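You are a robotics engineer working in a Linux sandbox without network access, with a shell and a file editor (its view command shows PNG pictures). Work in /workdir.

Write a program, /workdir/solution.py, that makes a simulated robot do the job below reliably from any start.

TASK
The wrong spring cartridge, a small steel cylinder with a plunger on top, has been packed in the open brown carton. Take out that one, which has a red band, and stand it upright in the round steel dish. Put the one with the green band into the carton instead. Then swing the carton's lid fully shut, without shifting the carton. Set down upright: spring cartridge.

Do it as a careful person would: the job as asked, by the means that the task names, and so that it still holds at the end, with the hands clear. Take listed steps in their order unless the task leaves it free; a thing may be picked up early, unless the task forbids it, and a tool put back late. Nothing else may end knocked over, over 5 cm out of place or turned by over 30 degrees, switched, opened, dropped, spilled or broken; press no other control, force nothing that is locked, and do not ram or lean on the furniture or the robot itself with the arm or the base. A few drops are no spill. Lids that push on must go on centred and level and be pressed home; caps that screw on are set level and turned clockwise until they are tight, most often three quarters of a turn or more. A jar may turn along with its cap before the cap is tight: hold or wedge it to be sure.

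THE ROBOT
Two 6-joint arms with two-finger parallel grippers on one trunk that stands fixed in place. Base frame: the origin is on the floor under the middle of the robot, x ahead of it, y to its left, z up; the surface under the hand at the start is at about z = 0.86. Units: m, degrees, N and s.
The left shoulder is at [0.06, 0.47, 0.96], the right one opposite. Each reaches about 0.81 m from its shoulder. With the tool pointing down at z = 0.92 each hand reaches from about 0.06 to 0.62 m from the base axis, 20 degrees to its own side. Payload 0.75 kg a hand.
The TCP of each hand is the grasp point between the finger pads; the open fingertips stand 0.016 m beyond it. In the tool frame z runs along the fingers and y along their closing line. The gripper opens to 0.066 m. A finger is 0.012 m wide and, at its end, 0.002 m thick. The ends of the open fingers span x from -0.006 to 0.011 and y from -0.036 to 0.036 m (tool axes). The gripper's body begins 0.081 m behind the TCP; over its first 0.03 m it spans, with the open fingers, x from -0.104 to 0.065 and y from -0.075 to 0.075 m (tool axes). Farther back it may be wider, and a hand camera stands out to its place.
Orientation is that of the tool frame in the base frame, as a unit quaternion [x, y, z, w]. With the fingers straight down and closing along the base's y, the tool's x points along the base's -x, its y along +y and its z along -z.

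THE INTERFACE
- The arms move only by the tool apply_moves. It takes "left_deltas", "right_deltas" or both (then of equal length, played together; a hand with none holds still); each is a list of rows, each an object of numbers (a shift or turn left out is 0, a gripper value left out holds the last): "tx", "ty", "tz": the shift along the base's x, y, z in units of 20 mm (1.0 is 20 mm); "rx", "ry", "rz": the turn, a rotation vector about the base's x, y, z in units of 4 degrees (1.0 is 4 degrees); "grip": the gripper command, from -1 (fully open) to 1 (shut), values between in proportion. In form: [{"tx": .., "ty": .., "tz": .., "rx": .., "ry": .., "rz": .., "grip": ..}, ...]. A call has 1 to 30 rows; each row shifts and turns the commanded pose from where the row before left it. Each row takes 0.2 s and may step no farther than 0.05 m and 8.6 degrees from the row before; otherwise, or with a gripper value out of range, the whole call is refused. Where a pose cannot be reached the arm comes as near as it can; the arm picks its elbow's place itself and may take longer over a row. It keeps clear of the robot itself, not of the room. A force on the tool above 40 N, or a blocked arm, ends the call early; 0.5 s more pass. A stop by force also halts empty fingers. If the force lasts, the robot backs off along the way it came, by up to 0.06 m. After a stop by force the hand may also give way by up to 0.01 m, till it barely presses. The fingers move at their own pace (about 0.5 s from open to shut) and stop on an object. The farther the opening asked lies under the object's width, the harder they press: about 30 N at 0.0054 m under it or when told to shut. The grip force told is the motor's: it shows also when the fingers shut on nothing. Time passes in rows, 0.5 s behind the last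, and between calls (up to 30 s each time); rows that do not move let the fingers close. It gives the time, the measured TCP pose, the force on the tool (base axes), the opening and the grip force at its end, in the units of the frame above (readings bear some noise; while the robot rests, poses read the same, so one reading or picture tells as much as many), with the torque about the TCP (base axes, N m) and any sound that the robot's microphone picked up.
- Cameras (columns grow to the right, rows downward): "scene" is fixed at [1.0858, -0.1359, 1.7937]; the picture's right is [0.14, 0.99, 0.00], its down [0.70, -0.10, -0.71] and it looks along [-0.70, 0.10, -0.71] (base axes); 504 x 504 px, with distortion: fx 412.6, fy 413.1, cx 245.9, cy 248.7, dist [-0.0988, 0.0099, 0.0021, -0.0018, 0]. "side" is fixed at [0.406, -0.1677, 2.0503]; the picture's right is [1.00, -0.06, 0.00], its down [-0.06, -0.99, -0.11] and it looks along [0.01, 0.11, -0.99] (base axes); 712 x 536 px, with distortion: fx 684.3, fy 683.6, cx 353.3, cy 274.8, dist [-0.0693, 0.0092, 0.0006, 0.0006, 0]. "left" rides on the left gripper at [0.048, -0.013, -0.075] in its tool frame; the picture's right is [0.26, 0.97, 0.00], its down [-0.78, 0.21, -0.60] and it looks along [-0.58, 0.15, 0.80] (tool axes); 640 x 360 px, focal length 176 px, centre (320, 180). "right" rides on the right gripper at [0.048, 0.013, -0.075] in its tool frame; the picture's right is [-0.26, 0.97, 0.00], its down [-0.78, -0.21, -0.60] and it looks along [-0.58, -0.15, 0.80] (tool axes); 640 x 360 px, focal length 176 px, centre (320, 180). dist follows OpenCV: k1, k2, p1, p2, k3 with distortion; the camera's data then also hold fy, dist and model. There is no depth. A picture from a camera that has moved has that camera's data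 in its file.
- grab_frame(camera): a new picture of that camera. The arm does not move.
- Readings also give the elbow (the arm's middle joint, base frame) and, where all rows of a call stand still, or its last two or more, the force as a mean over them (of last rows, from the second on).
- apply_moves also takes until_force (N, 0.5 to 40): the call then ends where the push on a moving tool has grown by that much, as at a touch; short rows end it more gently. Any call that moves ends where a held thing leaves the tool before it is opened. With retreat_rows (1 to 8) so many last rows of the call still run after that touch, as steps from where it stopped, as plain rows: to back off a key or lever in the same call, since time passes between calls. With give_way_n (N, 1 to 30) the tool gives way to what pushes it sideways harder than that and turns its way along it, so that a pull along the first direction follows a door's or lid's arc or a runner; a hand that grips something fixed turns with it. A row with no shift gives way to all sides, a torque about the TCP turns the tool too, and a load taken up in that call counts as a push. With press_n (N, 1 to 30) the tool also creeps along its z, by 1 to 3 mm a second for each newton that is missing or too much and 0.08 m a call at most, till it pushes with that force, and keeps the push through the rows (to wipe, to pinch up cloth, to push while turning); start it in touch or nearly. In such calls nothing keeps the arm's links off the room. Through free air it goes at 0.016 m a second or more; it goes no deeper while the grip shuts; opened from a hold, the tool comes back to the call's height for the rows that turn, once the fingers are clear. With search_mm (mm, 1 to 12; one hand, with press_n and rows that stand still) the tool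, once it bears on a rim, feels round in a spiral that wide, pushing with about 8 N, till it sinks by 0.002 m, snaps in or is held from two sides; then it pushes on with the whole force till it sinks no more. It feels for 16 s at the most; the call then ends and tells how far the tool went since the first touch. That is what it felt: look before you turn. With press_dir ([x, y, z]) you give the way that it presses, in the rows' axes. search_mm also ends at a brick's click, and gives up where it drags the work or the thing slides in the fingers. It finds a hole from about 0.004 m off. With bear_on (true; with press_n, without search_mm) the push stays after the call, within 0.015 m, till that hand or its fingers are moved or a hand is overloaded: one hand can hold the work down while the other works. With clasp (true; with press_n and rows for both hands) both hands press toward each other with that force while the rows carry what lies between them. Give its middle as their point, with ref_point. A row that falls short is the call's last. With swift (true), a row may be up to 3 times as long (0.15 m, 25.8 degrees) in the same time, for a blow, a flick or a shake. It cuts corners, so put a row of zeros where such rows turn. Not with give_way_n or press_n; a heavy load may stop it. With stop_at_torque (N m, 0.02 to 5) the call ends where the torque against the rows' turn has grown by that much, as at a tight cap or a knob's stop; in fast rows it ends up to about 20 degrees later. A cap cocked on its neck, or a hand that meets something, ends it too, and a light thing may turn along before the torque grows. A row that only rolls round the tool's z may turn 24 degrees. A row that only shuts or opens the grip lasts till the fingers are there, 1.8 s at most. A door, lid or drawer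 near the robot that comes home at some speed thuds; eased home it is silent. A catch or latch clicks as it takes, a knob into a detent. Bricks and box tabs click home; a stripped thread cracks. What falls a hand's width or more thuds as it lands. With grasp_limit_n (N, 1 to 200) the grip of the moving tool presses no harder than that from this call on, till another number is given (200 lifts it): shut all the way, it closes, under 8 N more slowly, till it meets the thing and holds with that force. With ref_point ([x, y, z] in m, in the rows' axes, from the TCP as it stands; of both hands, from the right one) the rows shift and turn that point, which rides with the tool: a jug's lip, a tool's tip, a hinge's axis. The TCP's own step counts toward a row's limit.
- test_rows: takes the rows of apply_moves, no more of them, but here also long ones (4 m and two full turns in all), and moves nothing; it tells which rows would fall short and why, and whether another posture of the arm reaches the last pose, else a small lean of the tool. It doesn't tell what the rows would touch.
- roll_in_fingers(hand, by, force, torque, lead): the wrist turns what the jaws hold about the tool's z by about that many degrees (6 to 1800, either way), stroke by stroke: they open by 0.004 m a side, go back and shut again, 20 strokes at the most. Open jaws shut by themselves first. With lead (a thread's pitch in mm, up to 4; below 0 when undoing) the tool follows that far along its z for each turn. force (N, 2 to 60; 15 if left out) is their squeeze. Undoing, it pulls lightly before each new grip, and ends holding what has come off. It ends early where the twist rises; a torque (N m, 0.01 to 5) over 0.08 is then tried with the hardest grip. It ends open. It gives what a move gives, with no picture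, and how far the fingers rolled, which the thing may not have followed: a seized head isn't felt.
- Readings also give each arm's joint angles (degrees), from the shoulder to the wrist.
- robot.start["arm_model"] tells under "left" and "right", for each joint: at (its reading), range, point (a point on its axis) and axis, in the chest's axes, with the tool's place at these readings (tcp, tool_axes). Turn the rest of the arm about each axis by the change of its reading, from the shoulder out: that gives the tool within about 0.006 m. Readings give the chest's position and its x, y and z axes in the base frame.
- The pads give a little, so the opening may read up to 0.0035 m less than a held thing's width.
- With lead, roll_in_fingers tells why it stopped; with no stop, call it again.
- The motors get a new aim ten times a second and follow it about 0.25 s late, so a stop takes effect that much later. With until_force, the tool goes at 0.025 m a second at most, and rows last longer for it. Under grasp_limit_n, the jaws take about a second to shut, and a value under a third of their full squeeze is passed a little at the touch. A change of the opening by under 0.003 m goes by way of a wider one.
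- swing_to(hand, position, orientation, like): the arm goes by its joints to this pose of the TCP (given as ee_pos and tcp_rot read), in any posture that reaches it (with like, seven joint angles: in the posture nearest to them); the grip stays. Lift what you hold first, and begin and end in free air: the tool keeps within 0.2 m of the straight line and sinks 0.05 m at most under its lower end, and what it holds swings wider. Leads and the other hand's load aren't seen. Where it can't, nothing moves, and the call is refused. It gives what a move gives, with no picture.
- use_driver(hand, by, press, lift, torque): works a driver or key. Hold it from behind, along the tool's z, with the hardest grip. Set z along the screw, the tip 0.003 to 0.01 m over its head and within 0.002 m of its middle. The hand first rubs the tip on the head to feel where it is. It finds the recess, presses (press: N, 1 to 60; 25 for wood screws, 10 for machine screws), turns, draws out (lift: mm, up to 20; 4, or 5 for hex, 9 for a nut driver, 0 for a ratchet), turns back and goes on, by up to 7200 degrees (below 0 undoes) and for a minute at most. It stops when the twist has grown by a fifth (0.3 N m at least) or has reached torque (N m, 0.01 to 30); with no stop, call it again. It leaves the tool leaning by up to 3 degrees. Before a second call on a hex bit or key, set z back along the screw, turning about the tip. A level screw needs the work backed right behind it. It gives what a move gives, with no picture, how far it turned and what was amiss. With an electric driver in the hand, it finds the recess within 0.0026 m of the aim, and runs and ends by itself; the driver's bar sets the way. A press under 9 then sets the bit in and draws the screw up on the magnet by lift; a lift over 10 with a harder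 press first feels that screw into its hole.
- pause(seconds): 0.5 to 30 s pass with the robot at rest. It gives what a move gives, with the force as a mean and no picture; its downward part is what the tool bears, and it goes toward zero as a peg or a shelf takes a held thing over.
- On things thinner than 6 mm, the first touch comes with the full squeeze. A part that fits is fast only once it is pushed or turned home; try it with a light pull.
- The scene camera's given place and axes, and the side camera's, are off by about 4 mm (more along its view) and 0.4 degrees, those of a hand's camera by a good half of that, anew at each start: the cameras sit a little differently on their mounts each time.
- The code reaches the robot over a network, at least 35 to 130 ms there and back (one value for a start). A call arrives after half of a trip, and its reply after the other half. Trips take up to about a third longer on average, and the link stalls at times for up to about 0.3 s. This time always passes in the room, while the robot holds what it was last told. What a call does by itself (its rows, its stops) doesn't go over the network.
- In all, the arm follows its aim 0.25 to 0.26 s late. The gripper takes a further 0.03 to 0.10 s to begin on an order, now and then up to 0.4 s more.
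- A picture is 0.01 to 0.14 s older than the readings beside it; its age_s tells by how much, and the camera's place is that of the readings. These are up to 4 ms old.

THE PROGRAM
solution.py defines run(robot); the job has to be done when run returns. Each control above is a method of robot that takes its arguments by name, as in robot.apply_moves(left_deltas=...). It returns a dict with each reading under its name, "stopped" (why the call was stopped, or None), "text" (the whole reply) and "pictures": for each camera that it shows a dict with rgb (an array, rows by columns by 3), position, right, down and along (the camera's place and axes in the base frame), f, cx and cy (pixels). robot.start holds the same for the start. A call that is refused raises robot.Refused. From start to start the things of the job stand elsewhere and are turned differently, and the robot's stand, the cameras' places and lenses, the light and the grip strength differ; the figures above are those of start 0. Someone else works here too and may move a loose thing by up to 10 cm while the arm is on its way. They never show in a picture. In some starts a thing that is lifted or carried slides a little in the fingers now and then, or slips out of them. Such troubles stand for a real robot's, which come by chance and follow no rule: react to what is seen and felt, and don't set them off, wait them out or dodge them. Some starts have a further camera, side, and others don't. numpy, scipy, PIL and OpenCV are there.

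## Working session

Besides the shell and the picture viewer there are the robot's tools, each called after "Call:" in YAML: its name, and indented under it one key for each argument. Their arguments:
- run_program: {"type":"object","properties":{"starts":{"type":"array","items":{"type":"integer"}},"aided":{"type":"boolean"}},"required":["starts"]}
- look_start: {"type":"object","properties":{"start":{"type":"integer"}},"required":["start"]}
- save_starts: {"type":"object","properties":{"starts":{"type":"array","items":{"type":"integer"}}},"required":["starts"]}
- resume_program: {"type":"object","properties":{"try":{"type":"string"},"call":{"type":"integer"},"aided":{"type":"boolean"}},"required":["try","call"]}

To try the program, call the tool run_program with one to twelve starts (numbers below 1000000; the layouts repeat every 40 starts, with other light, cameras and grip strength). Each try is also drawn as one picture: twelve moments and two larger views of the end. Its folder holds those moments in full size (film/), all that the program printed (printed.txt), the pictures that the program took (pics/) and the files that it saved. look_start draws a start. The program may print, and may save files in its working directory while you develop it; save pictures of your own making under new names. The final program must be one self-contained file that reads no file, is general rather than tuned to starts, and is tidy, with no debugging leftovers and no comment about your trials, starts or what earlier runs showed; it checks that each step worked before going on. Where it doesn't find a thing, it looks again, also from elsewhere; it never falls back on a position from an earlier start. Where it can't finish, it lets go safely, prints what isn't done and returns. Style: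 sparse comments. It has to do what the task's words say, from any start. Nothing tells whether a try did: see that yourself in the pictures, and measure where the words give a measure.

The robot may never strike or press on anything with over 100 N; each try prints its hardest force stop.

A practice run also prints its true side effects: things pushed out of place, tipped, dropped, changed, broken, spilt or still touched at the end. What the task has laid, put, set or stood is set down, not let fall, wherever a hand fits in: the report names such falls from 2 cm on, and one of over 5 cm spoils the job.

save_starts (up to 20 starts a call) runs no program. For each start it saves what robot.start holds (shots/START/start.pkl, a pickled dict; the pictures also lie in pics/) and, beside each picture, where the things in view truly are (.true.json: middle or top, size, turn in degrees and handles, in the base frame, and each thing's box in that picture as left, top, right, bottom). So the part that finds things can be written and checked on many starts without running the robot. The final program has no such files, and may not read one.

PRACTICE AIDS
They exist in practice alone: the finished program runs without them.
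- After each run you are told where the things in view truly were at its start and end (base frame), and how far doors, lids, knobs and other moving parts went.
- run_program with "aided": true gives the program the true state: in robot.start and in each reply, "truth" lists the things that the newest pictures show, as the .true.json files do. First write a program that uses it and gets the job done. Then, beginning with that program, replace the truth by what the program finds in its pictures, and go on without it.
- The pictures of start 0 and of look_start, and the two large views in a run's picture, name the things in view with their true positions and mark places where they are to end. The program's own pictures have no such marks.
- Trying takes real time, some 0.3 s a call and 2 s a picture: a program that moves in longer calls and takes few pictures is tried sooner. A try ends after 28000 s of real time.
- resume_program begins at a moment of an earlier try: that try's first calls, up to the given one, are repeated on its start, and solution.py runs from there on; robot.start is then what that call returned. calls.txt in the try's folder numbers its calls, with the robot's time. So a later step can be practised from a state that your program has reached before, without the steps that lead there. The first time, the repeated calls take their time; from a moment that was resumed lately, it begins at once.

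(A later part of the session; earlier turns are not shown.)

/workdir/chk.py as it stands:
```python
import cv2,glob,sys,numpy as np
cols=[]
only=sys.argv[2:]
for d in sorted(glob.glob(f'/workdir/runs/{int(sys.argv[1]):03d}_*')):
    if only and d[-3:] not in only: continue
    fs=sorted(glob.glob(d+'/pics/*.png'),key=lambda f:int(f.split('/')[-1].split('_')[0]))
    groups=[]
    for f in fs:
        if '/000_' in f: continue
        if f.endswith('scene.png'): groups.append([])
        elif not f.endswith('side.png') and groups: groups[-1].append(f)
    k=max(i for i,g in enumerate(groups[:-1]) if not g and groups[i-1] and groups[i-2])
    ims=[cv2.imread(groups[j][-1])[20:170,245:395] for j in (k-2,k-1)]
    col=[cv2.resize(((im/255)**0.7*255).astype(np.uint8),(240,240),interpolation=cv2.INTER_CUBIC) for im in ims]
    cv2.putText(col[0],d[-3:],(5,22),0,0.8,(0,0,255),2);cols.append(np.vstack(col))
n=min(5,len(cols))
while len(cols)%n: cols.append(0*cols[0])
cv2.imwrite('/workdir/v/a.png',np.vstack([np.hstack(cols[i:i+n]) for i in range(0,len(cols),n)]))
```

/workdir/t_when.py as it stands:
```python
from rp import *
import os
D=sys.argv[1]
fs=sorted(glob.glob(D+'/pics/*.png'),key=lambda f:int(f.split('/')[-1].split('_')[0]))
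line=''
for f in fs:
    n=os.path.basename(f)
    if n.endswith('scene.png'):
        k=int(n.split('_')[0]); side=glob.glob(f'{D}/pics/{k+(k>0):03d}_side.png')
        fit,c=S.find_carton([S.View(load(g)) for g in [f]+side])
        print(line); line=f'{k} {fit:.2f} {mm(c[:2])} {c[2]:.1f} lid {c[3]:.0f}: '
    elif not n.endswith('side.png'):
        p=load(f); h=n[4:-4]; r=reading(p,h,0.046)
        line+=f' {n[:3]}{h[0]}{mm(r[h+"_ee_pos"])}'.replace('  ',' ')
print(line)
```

Call:
run_program:
  starts: [690,691,692,693,694,695,696,697,698,699]

```text
start 690: the program ran to its end; ended at 255 s after 164 calls; force stops 0; side effects: none; picture: runs/057_start690/film.png
truly, at the start (base frame, m): spring cartridge middle [0.5, -0.099, 0.876], turned -90.0 degrees; dish top [0.504, -0.416, 0.874], turned 23.0 degrees; spring cartridge middle [0.474, -0.287, 0.873], turned 151.0 degrees; parts carton middle [0.5, -0.1, 0.916], turned 0.0 degrees; carton lid middle [0.5, 0.011, 1.054], turned to 110.1 degrees (shut 0.0, open 175.0); steel parts dish middle [0.504, -0.416, 0.881], turned 23.0 degrees; cartridge plunger middle [0.474, -0.287, 0.892], slid to -0.0 (shut 0.0, open 0.009); tare key middle [0.57, 0.396, 0.888], slid to -0.0 (shut 0.0, open 0.002); sample key middle [0.57, 0.37, 0.888], slid to -0.0 (shut 0.0, open 0.002); tester power switch middle [0.578, 0.57, 0.895], turned to -35.0 degrees (shut -35.0, open 35.0); gauge zero key middle [0.629, 0.235, 0.985], slid to -0.0 (shut 0.0, open 0.002); gauge spindle middle [0.639, 0.235, 0.998], slid to -0.0 (shut 0.0, open 0.03)
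truly, at the end (base frame, m): spring cartridge middle [0.503, -0.414, 0.887], turned -91.0 degrees; dish top [0.504, -0.416, 0.874], turned 23.0 degrees; parts carton middle [0.5, -0.099, 0.916], turned 0.0 degrees; carton lid middle [0.5, -0.1, 0.972], turned to -0.0 degrees (shut 0.0, open 175.0); cartridge plunger middle [0.503, -0.414, 0.906], slid to -0.0 (shut 0.0, open 0.009); steel parts dish middle [0.504, -0.416, 0.881], turned 23.0 degrees; tare key middle [0.57, 0.396, 0.888], slid to -0.0 (shut 0.0, open 0.002); sample key middle [0.57, 0.37, 0.888], slid to -0.0 (shut 0.0, open 0.002); tester power switch middle [0.578, 0.57, 0.895], turned to -35.0 degrees (shut -35.0, open 35.0); gauge zero key middle [0.629, 0.235, 0.985], slid to -0.0 (shut 0.0, open 0.002); gauge spindle middle [0.639, 0.235, 0.998], slid to -0.0 (shut 0.0, open 0.03); counting scale middle [0.66, 0.42, 0.886], turned -90.0 degrees
truly, parts that move: carton lid turns from 0 (shut) to 175 (open) degrees: 110.1 at the start, -0 to 110.2 on the way, -0 at the end; cartridge plunger slides from 0 (shut) to 9 (open) mm: -0 at the start, -0 to -0 on the way, -0 at the end; tare key slides from 0 (shut) to 2 (open) mm: -0 at the start, -0 to -0 on the way, -0 at the end; sample key slides from 0 (shut) to 2 (open) mm: -0 at the start, -0 to -0 on the way, -0 at the end; tester power switch turns from -35 (shut) to 35 (open) degrees: -35 at the start, -35 to -35 on the way, -35 at the end; gauge zero key slides from 0 (shut) to 2 (open) mm: -0 at the start, -0 to -0 on the way, -0 at the end; gauge spindle slides from 0 (shut) to 30 (open) mm: -0 at the start, -0 to -0 on the way, -0 at the end; carton tuck flap turns from -4 (shut) to 35 (open) degrees: -4 at the start, -4 to 0.3 on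 the way, -0.6 at the end
Done.

start 691: the program ran to its end; ended at 265 s after 175 calls; force stops 0; side effects: none; picture: runs/057_start691/film.png
truly, at the start (base frame, m): spring cartridge middle [0.5, -0.099, 0.876], turned -90.0 degrees; dish top [0.479, -0.383, 0.874], turned 11.0 degrees; spring cartridge middle [0.331, -0.333, 0.873], turned 38.0 degrees; parts carton middle [0.5, -0.1, 0.916], turned 0.0 degrees; carton lid middle [0.5, 0.011, 1.054], turned to 110.1 degrees (shut 0.0, open 175.0); cartridge plunger middle [0.331, -0.333, 0.892], slid to -0.0 (shut 0.0, open 0.009); steel parts dish middle [0.479, -0.383, 0.881], turned 11.0 degrees; tare key middle [0.57, 0.396, 0.888], slid to -0.0 (shut 0.0, open 0.002); sample key middle [0.57, 0.37, 0.888], slid to -0.0 (shut 0.0, open 0.002); tester power switch middle [0.578, 0.57, 0.895], turned to -35.0 degrees (shut -35.0, open 35.0); gauge spindle middle [0.639, 0.235, 0.998], slid to -0.0 (shut 0.0, open 0.03)
truly, at the end (base frame, m): spring cartridge middle [0.479, -0.383, 0.887], turned -91.0 degrees; dish top [0.479, -0.383, 0.874], turned 11.0 degrees; parts carton middle [0.501, -0.099, 0.916], turned 0.0 degrees; carton lid middle [0.501, -0.1, 0.972], turned to -0.0 degrees (shut 0.0, open 175.0); cartridge plunger middle [0.479, -0.383, 0.906], slid to -0.0 (shut 0.0, open 0.009); steel parts dish middle [0.479, -0.383, 0.881], turned 11.0 degrees; tare key middle [0.57, 0.396, 0.888], slid to -0.0 (shut 0.0, open 0.002); sample key middle [0.57, 0.37, 0.888], slid to -0.0 (shut 0.0, open 0.002); tester power switch middle [0.578, 0.57, 0.895], turned to -35.0 degrees (shut -35.0, open 35.0); gauge spindle middle [0.639, 0.235, 0.998], slid to -0.0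 (shut 0.0, open 0.03); counting scale middle [0.66, 0.42, 0.886], turned -90.0 degrees
truly, parts that move: carton lid turns from 0 (shut) to 175 (open) degrees: 110.1 at the start, -0 to 110.2 on the way, -0 at the end; cartridge plunger slides from 0 (shut) to 9 (open) mm: -0 at the start, -0 to -0 on the way, -0 at the end; tare key slides from 0 (shut) to 2 (open) mm: -0 at the start, -0 to -0 on the way, -0 at the end; sample key slides from 0 (shut) to 2 (open) mm: -0 at the start, -0 to -0 on the way, -0 at the end; tester power switch turns from -35 (shut) to 35 (open) degrees: -35 at the start, -35 to -35 on the way, -35 at the end; gauge spindle slides from 0 (shut) to 30 (open) mm: -0 at the start, -0 to -0 on the way, -0 at the end; carton tuck flap turns from -4 (shut) to 35 (open) degrees: -4 at the start, -4 to 0.6 on the way, -0.6 at the end; lifting lever turns from 0 (shut) to 30 (open) degrees: 0 at the start, 0 to 0 on the way, 0 at the end
Done.

start 692: the program ran to its end; ended at 241 s after 150 calls; force stops 0; side effects: none; picture: runs/057_start692/film.png
truly, at the start (base frame, m): spring cartridge middle [0.45, -0.049, 0.876], turned -90.0 degrees; dish top [0.478, -0.277, 0.874], turned -179.0 degrees; spring cartridge middle [0.308, -0.336, 0.873], turned 56.0 degrees; parts carton middle [0.45, -0.05, 0.916], turned 0.0 degrees; carton lid middle [0.45, 0.061, 1.054], turned to 110.1 degrees (shut 0.0, open 175.0); cartridge plunger middle [0.308, -0.336, 0.892], slid to -0.0 (shut 0.0, open 0.009); tare key middle [0.52, 0.446, 0.888], slid to -0.0 (shut 0.0, open 0.002); sample key middle [0.52, 0.42, 0.888], slid to -0.0 (shut 0.0, open 0.002); gauge zero key middle [0.579, 0.285, 0.985], slid to -0.0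 (shut 0.0, open 0.002); gauge spindle middle [0.589, 0.285, 0.998], slid to -0.0 (shut 0.0, open 0.03); tester power switch middle [0.528, 0.62, 0.895], turned to -35.0 degrees (shut -35.0, open 35.0); steel parts dish middle [0.478, -0.277, 0.881], turned -179.0 degrees; lifting lever middle [0.579, 0.221, 1.044], turned to 0.0 degrees (shut 0.0, open 30.0); counting scale middle [0.61, 0.47, 0.886], turned -90.0 degrees; carton tuck flap middle [0.45, 0.077, 1.128], turned to -4.0 degrees (shut -4.0, open 35.0); bagged timing belt middle [0.62, -0.43, 0.865], turned 16.0 degrees
truly, at the end (base frame, m): spring cartridge middle [0.477, -0.278, 0.887], turned -89.0 degrees; dish top [0.478, -0.277, 0.874], turned -179.0 degrees; parts carton middle [0.45, -0.05, 0.916], turned 0.0 degrees; carton lid middle [0.45, -0.051, 0.972], turned to -0.0 degrees (shut 0.0, open 175.0); tare key middle [0.52, 0.446, 0.888], slid to -0.0 (shut 0.0, open 0.002); sample key middle [0.52, 0.42, 0.888], slid to -0.0 (shut 0.0, open 0.002); cartridge plunger middle [0.477, -0.278, 0.906], slid to -0.0 (shut 0.0, open 0.009); gauge zero key middle [0.579, 0.285, 0.985], slid to -0.0 (shut 0.0, open 0.002); gauge spindle middle [0.589, 0.285, 0.998], slid to -0.0 (shut 0.0, open 0.03); tester power switch middle [0.528, 0.62, 0.895], turned to -35.0 degrees (shut -35.0, open 35.0); steel parts dish middle [0.478, -0.277, 0.881], turned -179.0 degrees; lifting lever middle [0.579, 0.221, 1.044], turned to 0.0 degrees (shut 0.0, open 30.0); counting scale middle [0.61, 0.47, 0.886], turned -90.0 degrees; bagged timing belt middle [0.62, -0.43, 0.865], turned 16.0 degrees; height gauge middle [0.615, 0.285, 0.967], turned -90.0 degrees; bagged timing belt middle [0.616, -0.358, 0.867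], turned -11.0 degrees
truly, parts that move: carton lid turns from 0 (shut) to 175 (open) degrees: 110.1 at the start, -0 to 110.2 on the way, -0 at the end; cartridge plunger slides from 0 (shut) to 9 (open) mm: -0 at the start, -0 to -0 on the way, -0 at the end; tare key slides from 0 (shut) to 2 (open) mm: -0 at the start, -0 to -0 on the way, -0 at the end; sample key slides from 0 (shut) to 2 (open) mm: -0 at the start, -0 to -0 on the way, -0 at the end; gauge zero key slides from 0 (shut) to 2 (open) mm: -0 at the start, -0 to -0 on the way, -0 at the end; gauge spindle slides from 0 (shut) to 30 (open) mm: -0 at the start, -0 to -0 on the way, -0 at the end; tester power switch turns from -35 (shut) to 35 (open) degrees: -35 at the start, -35 to -35 on the way, -35 at the end; lifting lever turns from 0 (shut) to 30 (open) degrees: 0 at the start, 0 to 0 on the way, 0 at the end
Done.

start 693: the program ran to its end; ended at 279 s after 175 calls; force stops 0; side effects: none; picture: runs/057_start693/film.png
truly, at the start (base frame, m): spring cartridge middle [0.45, -0.049, 0.876], turned -90.0 degrees; dish top [0.387, -0.327, 0.874], turned -88.0 degrees; spring cartridge middle [0.414, -0.178, 0.873], turned -49.0 degrees; parts carton middle [0.45, -0.05, 0.916], turned 0.0 degrees; carton lid middle [0.45, 0.061, 1.054], turned to 110.1 degrees (shut 0.0, open 175.0); steel parts dish middle [0.387, -0.327, 0.881], turned -88.0 degrees; tare key middle [0.52, 0.446, 0.888], slid to -0.0 (shut 0.0, open 0.002); sample key middle [0.52, 0.42, 0.888], slid to -0.0 (shut 0.0, open 0.002); gauge zero key middle [0.579, 0.285, 0.985], slid to -0.0 (shut 0.0, open 0.002); gauge spindle middle [0.589, 0.285, 0.998], slid to -0.0 (shut 0.0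, open 0.03); tester power switch middle [0.528, 0.62, 0.895], turned to -35.0 degrees (shut -35.0, open 35.0); lifting lever middle [0.579, 0.221, 1.044], turned to 0.0 degrees (shut 0.0, open 30.0); cartridge plunger middle [0.414, -0.178, 0.892], slid to -0.0 (shut 0.0, open 0.009); counting scale middle [0.61, 0.47, 0.886], turned -90.0 degrees; carton tuck flap middle [0.45, 0.077, 1.128], turned to -4.0 degrees (shut -4.0, open 35.0); bagged timing belt middle [0.62, -0.43, 0.865], turned 16.0 degrees
truly, at the end (base frame, m): spring cartridge middle [0.386, -0.326, 0.887], turned -89.0 degrees; dish top [0.387, -0.327, 0.874], turned -88.0 degrees; parts carton middle [0.45, -0.05, 0.916], turned 0.0 degrees; carton lid middle [0.45, -0.051, 0.972], turned to -0.0 degrees (shut 0.0, open 175.0); cartridge plunger middle [0.386, -0.326, 0.906], slid to -0.0 (shut 0.0, open 0.009); steel parts dish middle [0.387, -0.327, 0.881], turned -88.0 degrees; tare key middle [0.52, 0.446, 0.888], slid to -0.0 (shut 0.0, open 0.002); sample key middle [0.52, 0.42, 0.888], slid to -0.0 (shut 0.0, open 0.002); gauge zero key middle [0.579, 0.285, 0.985], slid to -0.0 (shut 0.0, open 0.002); gauge spindle middle [0.589, 0.285, 0.998], slid to -0.0 (shut 0.0, open 0.03); tester power switch middle [0.528, 0.62, 0.895], turned to -35.0 degrees (shut -35.0, open 35.0); lifting lever middle [0.579, 0.221, 1.044], turned to 0.0 degrees (shut 0.0, open 30.0); counting scale middle [0.61, 0.47, 0.886], turned -90.0 degrees; bagged timing belt middle [0.62, -0.43, 0.865], turned 16.0 degrees; height gauge middle [0.615, 0.285, 0.967], turned -90.0 degrees; bagged timing belt middle [0.616, -0.358, 0.867], turned -11.0 degrees
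truly, parts that move: carton lid turns from 0 (shut) to 175 (open) degrees: 110.1 at the start, -0 to 110.2 on the way, -0 at the end; tare key slides from 0 (shut) to 2 (open) mm: -0 at the start, -0 to -0 on the way, -0 at the end; sample key slides from 0 (shut) to 2 (open) mm: -0 at the start, -0 to -0 on the way, -0 at the end; gauge zero key slides from 0 (shut) to 2 (open) mm: -0 at the start, -0 to -0 on the way, -0 at the end; gauge spindle slides from 0 (shut) to 30 (open) mm: -0 at the start, -0 to -0 on the way, -0 at the end; tester power switch turns from -35 (shut) to 35 (open) degrees: -35 at the start, -35 to -35 on the way, -35 at the end; lifting lever turns from 0 (shut) to 30 (open) degrees: 0 at the start, 0 to 0 on the way, 0 at the end; cartridge plunger slides from 0 (shut) to 9 (open) mm: -0 at the start, -0 to -0 on the way, -0 at the end
Done.

start 694: the program ran to its end; ended at 279 s after 189 calls; force stops 0; side effects: none; picture: runs/057_start694/film.png
truly, at the start (base frame, m): spring cartridge middle [0.45, -0.049, 0.876], turned -90.0 degrees; dish top [0.435, -0.343, 0.874], turned -137.0 degrees; spring cartridge middle [0.25, -0.152, 0.873], turned -33.0 degrees; parts carton middle [0.45, -0.05, 0.916], turned 0.0 degrees; carton lid middle [0.45, 0.061, 1.054], turned to 110.1 degrees (shut 0.0, open 175.0); steel parts dish middle [0.435, -0.343, 0.881], turned -137.0 degrees; tare key middle [0.52, 0.446, 0.888], slid to -0.0 (shut 0.0, open 0.002); sample key middle [0.52, 0.42, 0.888], slid to -0.0 (shut 0.0, open 0.002); gauge zero key middle [0.579, 0.285, 0.985], slid to -0.0 (shut 0.0, open 0.002); gauge spindle middle [0.589, 0.285, 0.998], slid to -0.0 (shut 0.0, open 0.03); tester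 power switch middle [0.528, 0.62, 0.895], turned to -35.0 degrees (shut -35.0, open 35.0); lifting lever middle [0.579, 0.221, 1.044], turned to 0.0 degrees (shut 0.0, open 30.0); test key middle [0.535, 0.654, 0.894], slid to -0.0 (shut 0.0, open 0.002); counting scale middle [0.61, 0.47, 0.886], turned -90.0 degrees; cartridge plunger middle [0.25, -0.152, 0.892], slid to -0.0 (shut 0.0, open 0.009); carton tuck flap middle [0.45, 0.077, 1.128], turned to -4.0 degrees (shut -4.0, open 35.0)
truly, at the end (base frame, m): spring cartridge middle [0.437, -0.341, 0.887], turned -90.0 degrees; dish top [0.435, -0.343, 0.874], turned -137.0 degrees; parts carton middle [0.45, -0.05, 0.916], turned 0.0 degrees; carton lid middle [0.45, -0.051, 0.972], turned to -0.0 degrees (shut 0.0, open 175.0); cartridge plunger middle [0.437, -0.341, 0.906], slid to -0.0 (shut 0.0, open 0.009); steel parts dish middle [0.435, -0.343, 0.881], turned -137.0 degrees; tare key middle [0.52, 0.446, 0.888], slid to -0.0 (shut 0.0, open 0.002); sample key middle [0.52, 0.42, 0.888], slid to -0.0 (shut 0.0, open 0.002); gauge zero key middle [0.579, 0.285, 0.985], slid to -0.0 (shut 0.0, open 0.002); gauge spindle middle [0.589, 0.285, 0.998], slid to -0.0 (shut 0.0, open 0.03); tester power switch middle [0.528, 0.62, 0.895], turned to -35.0 degrees (shut -35.0, open 35.0); lifting lever middle [0.579, 0.221, 1.044], turned to 0.0 degrees (shut 0.0, open 30.0); test key middle [0.535, 0.654, 0.894], slid to -0.0 (shut 0.0, open 0.002); counting scale middle [0.61, 0.47, 0.886], turned -90.0 degrees; bagged timing belt middle [0.62, -0.43, 0.865], turned 16.0 degrees; height gauge middle [0.615, 0.285, 0.967], turned -90.0 degrees
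truly, parts that move: carton lid turns from 0 (shut) to 175 (open) degrees: 110.1 at the start, -0 to 110.2 on the way, -0 at the end; tare key slides from 0 (shut) to 2 (open) mm: -0 at the start, -0 to -0 on the way, -0 at the end; sample key slides from 0 (shut) to 2 (open) mm: -0 at the start, -0 to -0 on the way, -0 at the end; gauge zero key slides from 0 (shut) to 2 (open) mm: -0 at the start, -0 to -0 on the way, -0 at the end; gauge spindle slides from 0 (shut) to 30 (open) mm: -0 at the start, -0 to -0 on the way, -0 at the end; tester power switch turns from -35 (shut) to 35 (open) degrees: -35 at the start, -35 to -35 on the way, -35 at the end; lifting lever turns from 0 (shut) to 30 (open) degrees: 0 at the start, 0 to 0 on the way, 0 at the end; test key slides from 0 (shut) to 2 (open) mm: -0 at the start, -0 to -0 on the way, -0 at the end
Done.

start 695: the program ran to its end; ended at 247 s after 154 calls; force stops 0; side effects: none; picture: runs/057_start695/film.png
truly, at the start (base frame, m): spring cartridge middle [0.45, -0.049, 0.876], turned -90.0 degrees; dish top [0.46, -0.292, 0.874], turned -98.0 degrees; spring cartridge middle [0.26, -0.238, 0.873], turned 88.0 degrees; parts carton middle [0.45, -0.05, 0.916], turned 0.0 degrees; carton lid middle [0.45, 0.061, 1.054], turned to 110.1 degrees (shut 0.0, open 175.0); sample key middle [0.52, 0.42, 0.888], slid to -0.0 (shut 0.0, open 0.002); cartridge plunger middle [0.26, -0.238, 0.892], slid to -0.0 (shut 0.0, open 0.009); steel parts dish middle [0.46, -0.292, 0.881], turned -98.0 degrees; gauge zero key middle [0.579, 0.285, 0.985], slid to -0.0 (shut 0.0, open 0.002); gauge spindle middle [0.589, 0.285, 0.998], slid to -0.0 (shut 0.0, open 0.03); tester power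 switch middle [0.528, 0.62, 0.895], turned to -35.0 degrees (shut -35.0, open 35.0); lifting lever middle [0.579, 0.221, 1.044], turned to 0.0 degrees (shut 0.0, open 30.0); counting scale middle [0.61, 0.47, 0.886], turned -90.0 degrees; carton tuck flap middle [0.45, 0.077, 1.128], turned to -4.0 degrees (shut -4.0, open 35.0); bagged timing belt middle [0.62, -0.43, 0.865], turned 16.0 degrees; height gauge middle [0.615, 0.285, 0.967], turned -90.0 degrees
truly, at the end (base frame, m): spring cartridge middle [0.46, -0.291, 0.887], turned -83.0 degrees; dish top [0.46, -0.292, 0.874], turned -98.0 degrees; parts carton middle [0.45, -0.05, 0.916], turned 0.0 degrees; carton lid middle [0.45, -0.051, 0.972], turned to -0.0 degrees (shut 0.0, open 175.0); sample key middle [0.52, 0.42, 0.888], slid to -0.0 (shut 0.0, open 0.002); cartridge plunger middle [0.46, -0.291, 0.906], slid to -0.0 (shut 0.0, open 0.009); gauge zero key middle [0.579, 0.285, 0.985], slid to -0.0 (shut 0.0, open 0.002); gauge spindle middle [0.589, 0.285, 0.998], slid to -0.0 (shut 0.0, open 0.03); steel parts dish middle [0.46, -0.292, 0.881], turned -98.0 degrees; tester power switch middle [0.528, 0.62, 0.895], turned to -35.0 degrees (shut -35.0, open 35.0); lifting lever middle [0.579, 0.221, 1.044], turned to 0.0 degrees (shut 0.0, open 30.0); counting scale middle [0.61, 0.47, 0.886], turned -90.0 degrees; bagged timing belt middle [0.62, -0.43, 0.865], turned 16.0 degrees; height gauge middle [0.615, 0.285, 0.967], turned -90.0 degrees
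truly, parts that move: carton lid turns from 0 (shut) to 175 (open) degrees: 110.1 at the start, -0 to 110.2 on the way, -0 at the end; sample key slides from 0 (shut) to 2 (open) mm: -0 at the start, -0 to -0 on the way, -0 at the end; cartridge plunger slides from 0 (shut) to 9 (open) mm: -0 at the start, -0 to -0 on the way, -0 at the end; gauge zero key slides from 0 (shut) to 2 (open) mm: -0 at the start, -0 to -0 on the way, -0 at the end; gauge spindle slides from 0 (shut) to 30 (open) mm: -0 at the start, -0 to -0 on the way, -0 at the end; tester power switch turns from -35 (shut) to 35 (open) degrees: -35 at the start, -35 to -35 on the way, -35 at the end; lifting lever turns from 0 (shut) to 30 (open) degrees: 0 at the start, 0 to 0 on the way, 0 at the end; carton tuck flap turns from -4 (shut) to 35 (open) degrees: -4 at the start, -4 to 1 on the way, -0.6 at the end
Done.

start 696: the program ran to its end; ended at 263 s after 159 calls; force stops 0; side effects: none; picture: runs/057_start696/film.png
truly, at the start (base frame, m): spring cartridge middle [0.45, -0.049, 0.876], turned -90.0 degrees; dish top [0.413, -0.324, 0.874], turned 6.0 degrees; spring cartridge middle [0.268, -0.264, 0.873], turned 140.0 degrees; parts carton middle [0.45, -0.05, 0.916], turned 0.0 degrees; carton lid middle [0.45, 0.061, 1.054], turned to 110.1 degrees (shut 0.0, open 175.0); cartridge plunger middle [0.268, -0.264, 0.892], slid to -0.0 (shut 0.0, open 0.009); steel parts dish middle [0.413, -0.324, 0.881], turned 6.0 degrees; tare key middle [0.52, 0.446, 0.888], slid to -0.0 (shut 0.0, open 0.002); sample key middle [0.52, 0.42, 0.888], slid to -0.0 (shut 0.0, open 0.002); tester power switch middle [0.528, 0.62, 0.895], turned to -35.0 degrees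 (shut -35.0, open 35.0); gauge spindle middle [0.589, 0.285, 0.998], slid to -0.0 (shut 0.0, open 0.03); lifting lever middle [0.579, 0.221, 1.044], turned to 0.0 degrees (shut 0.0, open 30.0); counting scale middle [0.61, 0.47, 0.886], turned -90.0 degrees; carton tuck flap middle [0.45, 0.077, 1.128], turned to -4.0 degrees (shut -4.0, open 35.0); bagged timing belt middle [0.62, -0.43, 0.865], turned 16.0 degrees; height gauge middle [0.615, 0.285, 0.967], turned -90.0 degrees
truly, at the end (base frame, m): spring cartridge middle [0.411, -0.325, 0.887], turned -88.0 degrees; dish top [0.413, -0.324, 0.874], turned 6.0 degrees; parts carton middle [0.45, -0.05, 0.916], turned 0.0 degrees; carton lid middle [0.45, -0.051, 0.972], turned to -0.0 degrees (shut 0.0, open 175.0); cartridge plunger middle [0.411, -0.325, 0.906], slid to -0.0 (shut 0.0, open 0.009); steel parts dish middle [0.413, -0.324, 0.881], turned 6.0 degrees; tare key middle [0.52, 0.446, 0.888], slid to -0.0 (shut 0.0, open 0.002); sample key middle [0.52, 0.42, 0.888], slid to -0.0 (shut 0.0, open 0.002); gauge spindle middle [0.589, 0.285, 0.998], slid to -0.0 (shut 0.0, open 0.03); tester power switch middle [0.528, 0.62, 0.895], turned to -35.0 degrees (shut -35.0, open 35.0); lifting lever middle [0.579, 0.221, 1.044], turned to 0.0 degrees (shut 0.0, open 30.0); counting scale middle [0.61, 0.47, 0.886], turned -90.0 degrees; bagged timing belt middle [0.62, -0.43, 0.865], turned 16.0 degrees; height gauge middle [0.615, 0.285, 0.967], turned -90.0 degrees
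truly, parts that move: carton lid turns from 0 (shut) to 175 (open) degrees: 110.1 at the start, -0 to 110.2 on the way, -0 at the end; cartridge plunger slides from 0 (shut) to 9 (open) mm: -0 at the start, -0 to -0 on the way, -0 at the end; tare key slides from 0 (shut) to 2 (open) mm: -0 at the start, -0 to -0 on the way, -0 at the end; sample key slides from 0 (shut) to 2 (open) mm: -0 at the start, -0 to -0 on the way, -0 at the end; tester power switch turns from -35 (shut) to 35 (open) degrees: -35 at the start, -35 to -35 on the way, -35 at the end; gauge spindle slides from 0 (shut) to 30 (open) mm: -0 at the start, -0 to -0 on the way, -0 at the end; lifting lever turns from 0 (shut) to 30 (open) degrees: 0 at the start, 0 to 0 on the way, 0 at the end; carton tuck flap turns from -4 (shut) to 35 (open) degrees: -4 at the start, -4 to 0.8 on the way, -0.6 at the end
Done.

start 697: the program ran to its end; ended at 305 s after 215 calls; force stops 1, the hardest at 40 N; side effects: none; picture: runs/057_start697/film.png
truly, at the start (base frame, m): spring cartridge middle [0.45, -0.049, 0.876], turned -90.0 degrees; dish top [0.45, -0.322, 0.874], turned -77.0 degrees; spring cartridge middle [0.318, -0.313, 0.873], turned -55.0 degrees; parts carton middle [0.45, -0.05, 0.916], turned 0.0 degrees; carton lid middle [0.45, 0.061, 1.054], turned to 110.1 degrees (shut 0.0, open 175.0); cartridge plunger middle [0.318, -0.313, 0.892], slid to -0.0 (shut 0.0, open 0.009); tare key middle [0.52, 0.446, 0.888], slid to -0.0 (shut 0.0, open 0.002); sample key middle [0.52, 0.42, 0.888], slid to -0.0 (shut 0.0, open 0.002); steel parts dish middle [0.45, -0.322, 0.881], turned -77.0 degrees; gauge zero key middle [0.579, 0.285, 0.985], slid to -0.0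 (shut 0.0, open 0.002); tester power switch middle [0.528, 0.62, 0.895], turned to -35.0 degrees (shut -35.0, open 35.0); gauge spindle middle [0.589, 0.285, 0.998], slid to -0.0 (shut 0.0, open 0.03); lifting lever middle [0.579, 0.221, 1.044], turned to 0.0 degrees (shut 0.0, open 30.0); test key middle [0.535, 0.654, 0.894], slid to -0.0 (shut 0.0, open 0.002); counting scale middle [0.61, 0.47, 0.886], turned -90.0 degrees; carton tuck flap middle [0.45, 0.077, 1.128], turned to -4.0 degrees (shut -4.0, open 35.0)
truly, at the end (base frame, m): spring cartridge middle [0.458, -0.302, 0.887], turned -73.0 degrees; dish top [0.45, -0.322, 0.874], turned -77.0 degrees; parts carton middle [0.45, -0.049, 0.916], turned 0.0 degrees; carton lid middle [0.45, -0.051, 0.972], turned to -0.0 degrees (shut 0.0, open 175.0); cartridge plunger middle [0.458, -0.302, 0.906], slid to -0.0 (shut 0.0, open 0.009); steel parts dish middle [0.45, -0.322, 0.881], turned -77.0 degrees; tare key middle [0.52, 0.446, 0.888], slid to -0.0 (shut 0.0, open 0.002); sample key middle [0.52, 0.42, 0.888], slid to -0.0 (shut 0.0, open 0.002); gauge zero key middle [0.579, 0.285, 0.985], slid to -0.0 (shut 0.0, open 0.002); tester power switch middle [0.528, 0.62, 0.895], turned to -35.0 degrees (shut -35.0, open 35.0); gauge spindle middle [0.589, 0.285, 0.998], slid to -0.0 (shut 0.0, open 0.03); lifting lever middle [0.579, 0.221, 1.044], turned to 0.0 degrees (shut 0.0, open 30.0); test key middle [0.535, 0.654, 0.894], slid to -0.0 (shut 0.0, open 0.002); counting scale middle [0.61, 0.47, 0.886], turned -90.0 degrees; bagged timing belt middle [0.62, -0.43, 0.865], turned 16.0 degrees; bagged timing belt middle [0.616, -0.358, 0.867], turned -11.0 degrees
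truly, parts that move: carton lid turns from 0 (shut) to 175 (open) degrees: 110.1 at the start, -0 to 110.2 on the way, -0 at the end; cartridge plunger slides from 0 (shut) to 9 (open) mm: -0 at the start, -0 to -0 on the way, -0 at the end; tare key slides from 0 (shut) to 2 (open) mm: -0 at the start, -0 to -0 on the way, -0 at the end; sample key slides from 0 (shut) to 2 (open) mm: -0 at the start, -0 to -0 on the way, -0 at the end; gauge zero key slides from 0 (shut) to 2 (open) mm: -0 at the start, -0 to -0 on the way, -0 at the end; tester power switch turns from -35 (shut) to 35 (open) degrees: -35 at the start, -35 to -35 on the way, -35 at the end; gauge spindle slides from 0 (shut) to 30 (open) mm: -0 at the start, -0 to -0 on the way, -0 at the end; lifting lever turns from 0 (shut) to 30 (open) degrees: 0 at the start, 0 to 0 on the way, 0 at the end
Trying again: the cartridge is out of sight.
Trying again: stopped in row 3 (right hand): the force on the tool passed its limit at 40 N (the readings are from after the stop); the commanded pose is now the measured one.
Done.

start 698: the program ran to its end; ended at 317 s after 215 calls; force stops 0; side effects: none; picture: runs/057_start698/film.png
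truly, at the start (base frame, m): spring cartridge middle [0.45, 0.001, 0.876], turned -90.0 degrees; dish top [0.42, -0.328, 0.874], turned -32.0 degrees; spring cartridge middle [0.249, -0.161, 0.873], turned -114.0 degrees; parts carton middle [0.45, 0.0, 0.916], turned 0.0 degrees; carton lid middle [0.45, 0.111, 1.054], turned to 110.1 degrees (shut 0.0, open 175.0); steel parts dish middle [0.42, -0.328, 0.881], turned -32.0 degrees; sample key middle [0.52, 0.47, 0.888], slid to -0.0 (shut 0.0, open 0.002); tare key middle [0.52, 0.496, 0.888], slid to -0.0 (shut 0.0, open 0.002); gauge zero key middle [0.579, 0.335, 0.985], slid to -0.0 (shut 0.0, open 0.002); gauge spindle middle [0.589, 0.335, 0.998], slid to -0.0 (shut 0.0, open 0.03); lifting lever middle [0.579, 0.271, 1.044], turned to 0.0 degrees (shut 0.0, open 30.0); carton tuck flap middle [0.45, 0.127, 1.128], turned to -4.0 degrees (shut -4.0, open 35.0); tester power switch middle [0.528, 0.67, 0.895], turned to -35.0 degrees (shut -35.0, open 35.0); cartridge plunger middle [0.249, -0.161, 0.892], slid to -0.0 (shut 0.0, open 0.009); counting scale middle [0.61, 0.52, 0.886], turned -90.0 degrees; height gauge middle [0.615, 0.335, 0.967], turned -90.0 degrees
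truly, at the end (base frame, m): spring cartridge middle [0.417, -0.329, 0.887], turned -88.0 degrees; dish top [0.42, -0.328, 0.874], turned -32.0 degrees; parts carton middle [0.45, 0.001, 0.916], turned 0.0 degrees; carton lid middle [0.45, -0.001, 0.972], turned to -0.0 degrees (shut 0.0, open 175.0); cartridge plunger middle [0.417, -0.329, 0.906], slid to -0.0 (shut 0.0, open 0.009); steel parts dish middle [0.42, -0.328, 0.881], turned -32.0 degrees; sample key middle [0.52, 0.47, 0.888], slid to -0.0 (shut 0.0, open 0.002); tare key middle [0.52, 0.496, 0.888], slid to -0.0 (shut 0.0, open 0.002); gauge zero key middle [0.579, 0.335, 0.985], slid to -0.0 (shut 0.0, open 0.002); gauge spindle middle [0.589, 0.335, 0.998], slid to -0.0 (shut 0.0, open 0.03); lifting lever middle [0.579, 0.271, 1.044], turned to 0.0 degrees (shut 0.0, open 30.0); tester power switch middle [0.528, 0.67, 0.895], turned to -35.0 degrees (shut -35.0, open 35.0); counting scale middle [0.61, 0.52, 0.886], turned -90.0 degrees; height gauge middle [0.615, 0.335, 0.967], turned -90.0 degrees; bagged timing belt middle [0.627, -0.508, 0.865], turned 6.0 degrees; bagged timing belt middle [0.62, -0.38, 0.865], turned 16.0 degrees
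truly, parts that move: carton lid turns from 0 (shut) to 175 (open) degrees: 110.1 at the start, -0 to 110.2 on the way, -0 at the end; sample key slides from 0 (shut) to 2 (open) mm: -0 at the start, -0 to -0 on the way, -0 at the end; tare key slides from 0 (shut) to 2 (open) mm: -0 at the start, -0 to -0 on the way, -0 at the end; gauge zero key slides from 0 (shut) to 2 (open) mm: -0 at the start, -0 to -0 on the way, -0 at the end; gauge spindle slides from 0 (shut) to 30 (open) mm: -0 at the start, -0 to -0 on the way, -0 at the end; lifting lever turns from 0 (shut) to 30 (open) degrees: 0 at the start, 0 to 0 on the way, 0 at the end; carton tuck flap turns from -4 (shut) to 35 (open) degrees: -4 at the start, -4 to 0.4 on the way, -0.6 at the end; tester power switch turns from -35 (shut) to 35 (open) degrees: -35 at the start, -35 to -35 on the way, -35 at the end
Trying again: the cartridge is out of sight.
Done.

start 699: the program ran to its end; ended at 307 s after 215 calls; force stops 0; side effects: none; picture: runs/057_start699/film.png
truly, at the start (base frame, m): spring cartridge middle [0.5, 0.001, 0.876], turned -90.0 degrees; dish top [0.488, -0.234, 0.874], turned -87.0 degrees; spring cartridge middle [0.323, -0.14, 0.873], turned 88.0 degrees; parts carton middle [0.5, 0.0, 0.916], turned 0.0 degrees; carton lid middle [0.5, 0.111, 1.054], turned to 110.1 degrees (shut 0.0, open 175.0); carton tuck flap middle [0.5, 0.127, 1.128], turned to -4.0 degrees (shut -4.0, open 35.0); gauge spindle middle [0.639, 0.335, 0.998], slid to -0.0 (shut 0.0, open 0.03); lifting lever middle [0.629, 0.271, 1.044], turned to 0.0 degrees (shut 0.0, open 30.0); steel parts dish middle [0.488, -0.234, 0.881], turned -87.0 degrees; cartridge plunger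 middle [0.323, -0.14, 0.892], slid to -0.0 (shut 0.0, open 0.009); tester power switch middle [0.578, 0.67, 0.895], turned to -35.0 degrees (shut -35.0, open 35.0)
truly, at the end (base frame, m): spring cartridge middle [0.49, -0.234, 0.887], turned -90.0 degrees; dish top [0.488, -0.234, 0.874], turned -87.0 degrees; parts carton middle [0.5, 0.0, 0.916], turned 0.0 degrees; carton lid middle [0.5, -0.001, 0.972], turned to -0.0 degrees (shut 0.0, open 175.0); cartridge plunger middle [0.49, -0.234, 0.906], slid to -0.0 (shut 0.0, open 0.009); gauge spindle middle [0.639, 0.335, 0.998], slid to -0.0 (shut 0.0, open 0.03); lifting lever middle [0.629, 0.271, 1.044], turned to 0.0 degrees (shut 0.0, open 30.0); steel parts dish middle [0.488, -0.234, 0.881], turned -87.0 degrees; tester power switch middle [0.578, 0.67, 0.895], turned to -35.0 degrees (shut -35.0, open 35.0)
truly, parts that move: carton lid turns from 0 (shut) to 175 (open) degrees: 110.1 at the start, -0 to 110.2 on the way, -0 at the end; carton tuck flap turns from -4 (shut) to 35 (open) degrees: -4 at the start, -4 to 0.9 on the way, -0.6 at the end; gauge spindle slides from 0 (shut) to 30 (open) mm: -0 at the start, -0 to -0 on the way, -0 at the end; lifting lever turns from 0 (shut) to 30 (open) degrees: 0 at the start, 0 to 0 on the way, 0 at the end; cartridge plunger slides from 0 (shut) to 9 (open) mm: -0 at the start, -0 to -0 on the way, -0 at the end; tester power switch turns from -35 (shut) to 35 (open) degrees: -35 at the start, -35 to -35 on the way, -35 at the end; bagged adjusting bolt top turns from 0 (shut) to 70 (open) degrees: 0.3 at the start, 0.3 to 0.3 on the way, 0.3 at the end
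Trying again: the cartridge is out of sight.
Done.
```

```bash
cd /workdir && python chk.py 57; cmp solution.py old/solution_v35_final.py && echo same; grep -n "#" solution.py | cut -c1-150; grep -n -i "open(\|pickle\|truth\|import " solution.py; python -m pyflakes solution.py 2>&1 | head; python t_when.py runs/057_start697 | cut -c1-330
```

```text
same
17:# Carton: half length, half width, height, card thickness, lid length. The hinge is on its +y side.
20:# Cartridge: the height of its middle, standing and lying; from there, its band, and (radius, from, to) of its
21:# hexagonal foot, its body, and the plunger's stem and head.
28:# The fingers' openings: the widest, the usual one, and one that takes a cartridge lengthwise.
30:# Tool frame: where a held cartridge's middle belongs, the fingertips, the camera, a place in its clear view.
32:# An aim tells where a cartridge is to be set down, and how high its middle then rests. These are for detours.
34:# A cartridge is held by its body or, where room is short, this much higher by the plunger's head.
36:# Poses are rated by the room round the hand, up to ROOM, less costs, as for each degree that a cartridge is set askew.
37:# What is lacking to TIGHT counts thrice.
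39:# The way down to a cartridge or its place has about so many levels, this far apart.
41:# How far off a hand may be (shifts and turns) at a first look and at a later one; its sag per reach squared.
382:    # At the edge it has wood on one side only, and shows as a break in the edge's line.
541:    # Nothing is known of the bench far behind the lid, where tall things may stand.
556:        # A slight push near the hinge swings the lid far, so it is given a wider berth.
657:        # A load near the bench's edge is drawn in over the bench.
796:            # A stretched arm overshoots.
848:        # Among the shunned poses are those of grasps and placings that went wrong.
850:        # The arm at work, the cartridge being dealt with, and those lifted but not yet set down.
865:    # Moving
914:    # Looking
961:            # From beside it, the carton shows too little to tell more than its own place.
976:        # From afar the floor tells its distance best, from close by its size does.
1031:                # A fit without a band right beside the other cartridge is that one, mistaken for lying.
1043:    # Picking and placing
1137:            # What gives way as the hand follows it is being pushed.
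1163:                # Where it seems to float or to be sunk, the hand is lower or higher than was thought.
1168:        # Over a lying cartridge the fingers are lined up a little higher, so that they don't drag on the floor.
1174:        # Squeezed hard lengthwise, the plunger would be pressed in and its head would bite into the pad.
1219:                # From higher up, a hand that leans far doesn't have the dish in view.
1258:    # The lid
1268:        # A lid that lies far back is lifted near its edge, with the hand square to it.
1336:        # The red one may have been moved meanwhile.
5:import itertools
6:import re
7:from functools import partial
8:from types import SimpleNamespace
10:import cv2
11:import numpy as np
12:from scipy.spatial.transform import Rotation
python3.13: No module named pyflakes

0 0.78 [454 -46] 0.2 lid 110:  000l[ 301 467 1158] 000r[ 300 -472 1158]
1 0.78 [453 -46] 0.2 lid 110:  006r[ 396 -107 1022] 009r[ 250 -358 1022] 011r[ 394 -120 1019] 016r[ 458 -54 1018] 021r[444 -49 975] 025r[445 -48 931]
30 0.76 [454 -46] 0.1 lid 108:  035r[ 393 -110 1027] 040r[ 495 -19 1025] 051r[493 -15 975] 055r[497 -12 933] 060r[498 -12 888] 065r[496 -7 889] 095r[ 453 -305 1046] 099r[ 457 -299 985] 102r[ 454 -301 943] 105r[ 454 -305 914]
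117 0.76 [454 -46] 0.1 lid 108:  120r[ 375 -337 1037]
123 0.78 [453 -46] 0.1 lid 110:  126r[ 245 -365 1021] 131r[ 324 -318 1026] 134r[ 321 -313 980] 137r[ 321 -313 937] 140r[ 320 -314 891] 155r[ 435 -62 1058] 161r[435 -63 980] 166r[449 -57 948] 169r[447 -61 910]
190 0.78 [453 -46] 0.1 lid 110:  193r[ 383 -115 1026]
195 0.78 [453 -46] 0.1 lid 110:  199r[ 382 -339 1036]
201 0.78 [454 -46] 0.1 lid 110: 
214 0.44 [454 -46] -0.1 lid 52:  216r[ 402 -205 1075]
244 0.51 [454 -52] -0.3 lid 20:  246r[ 397 -209 1087]
```

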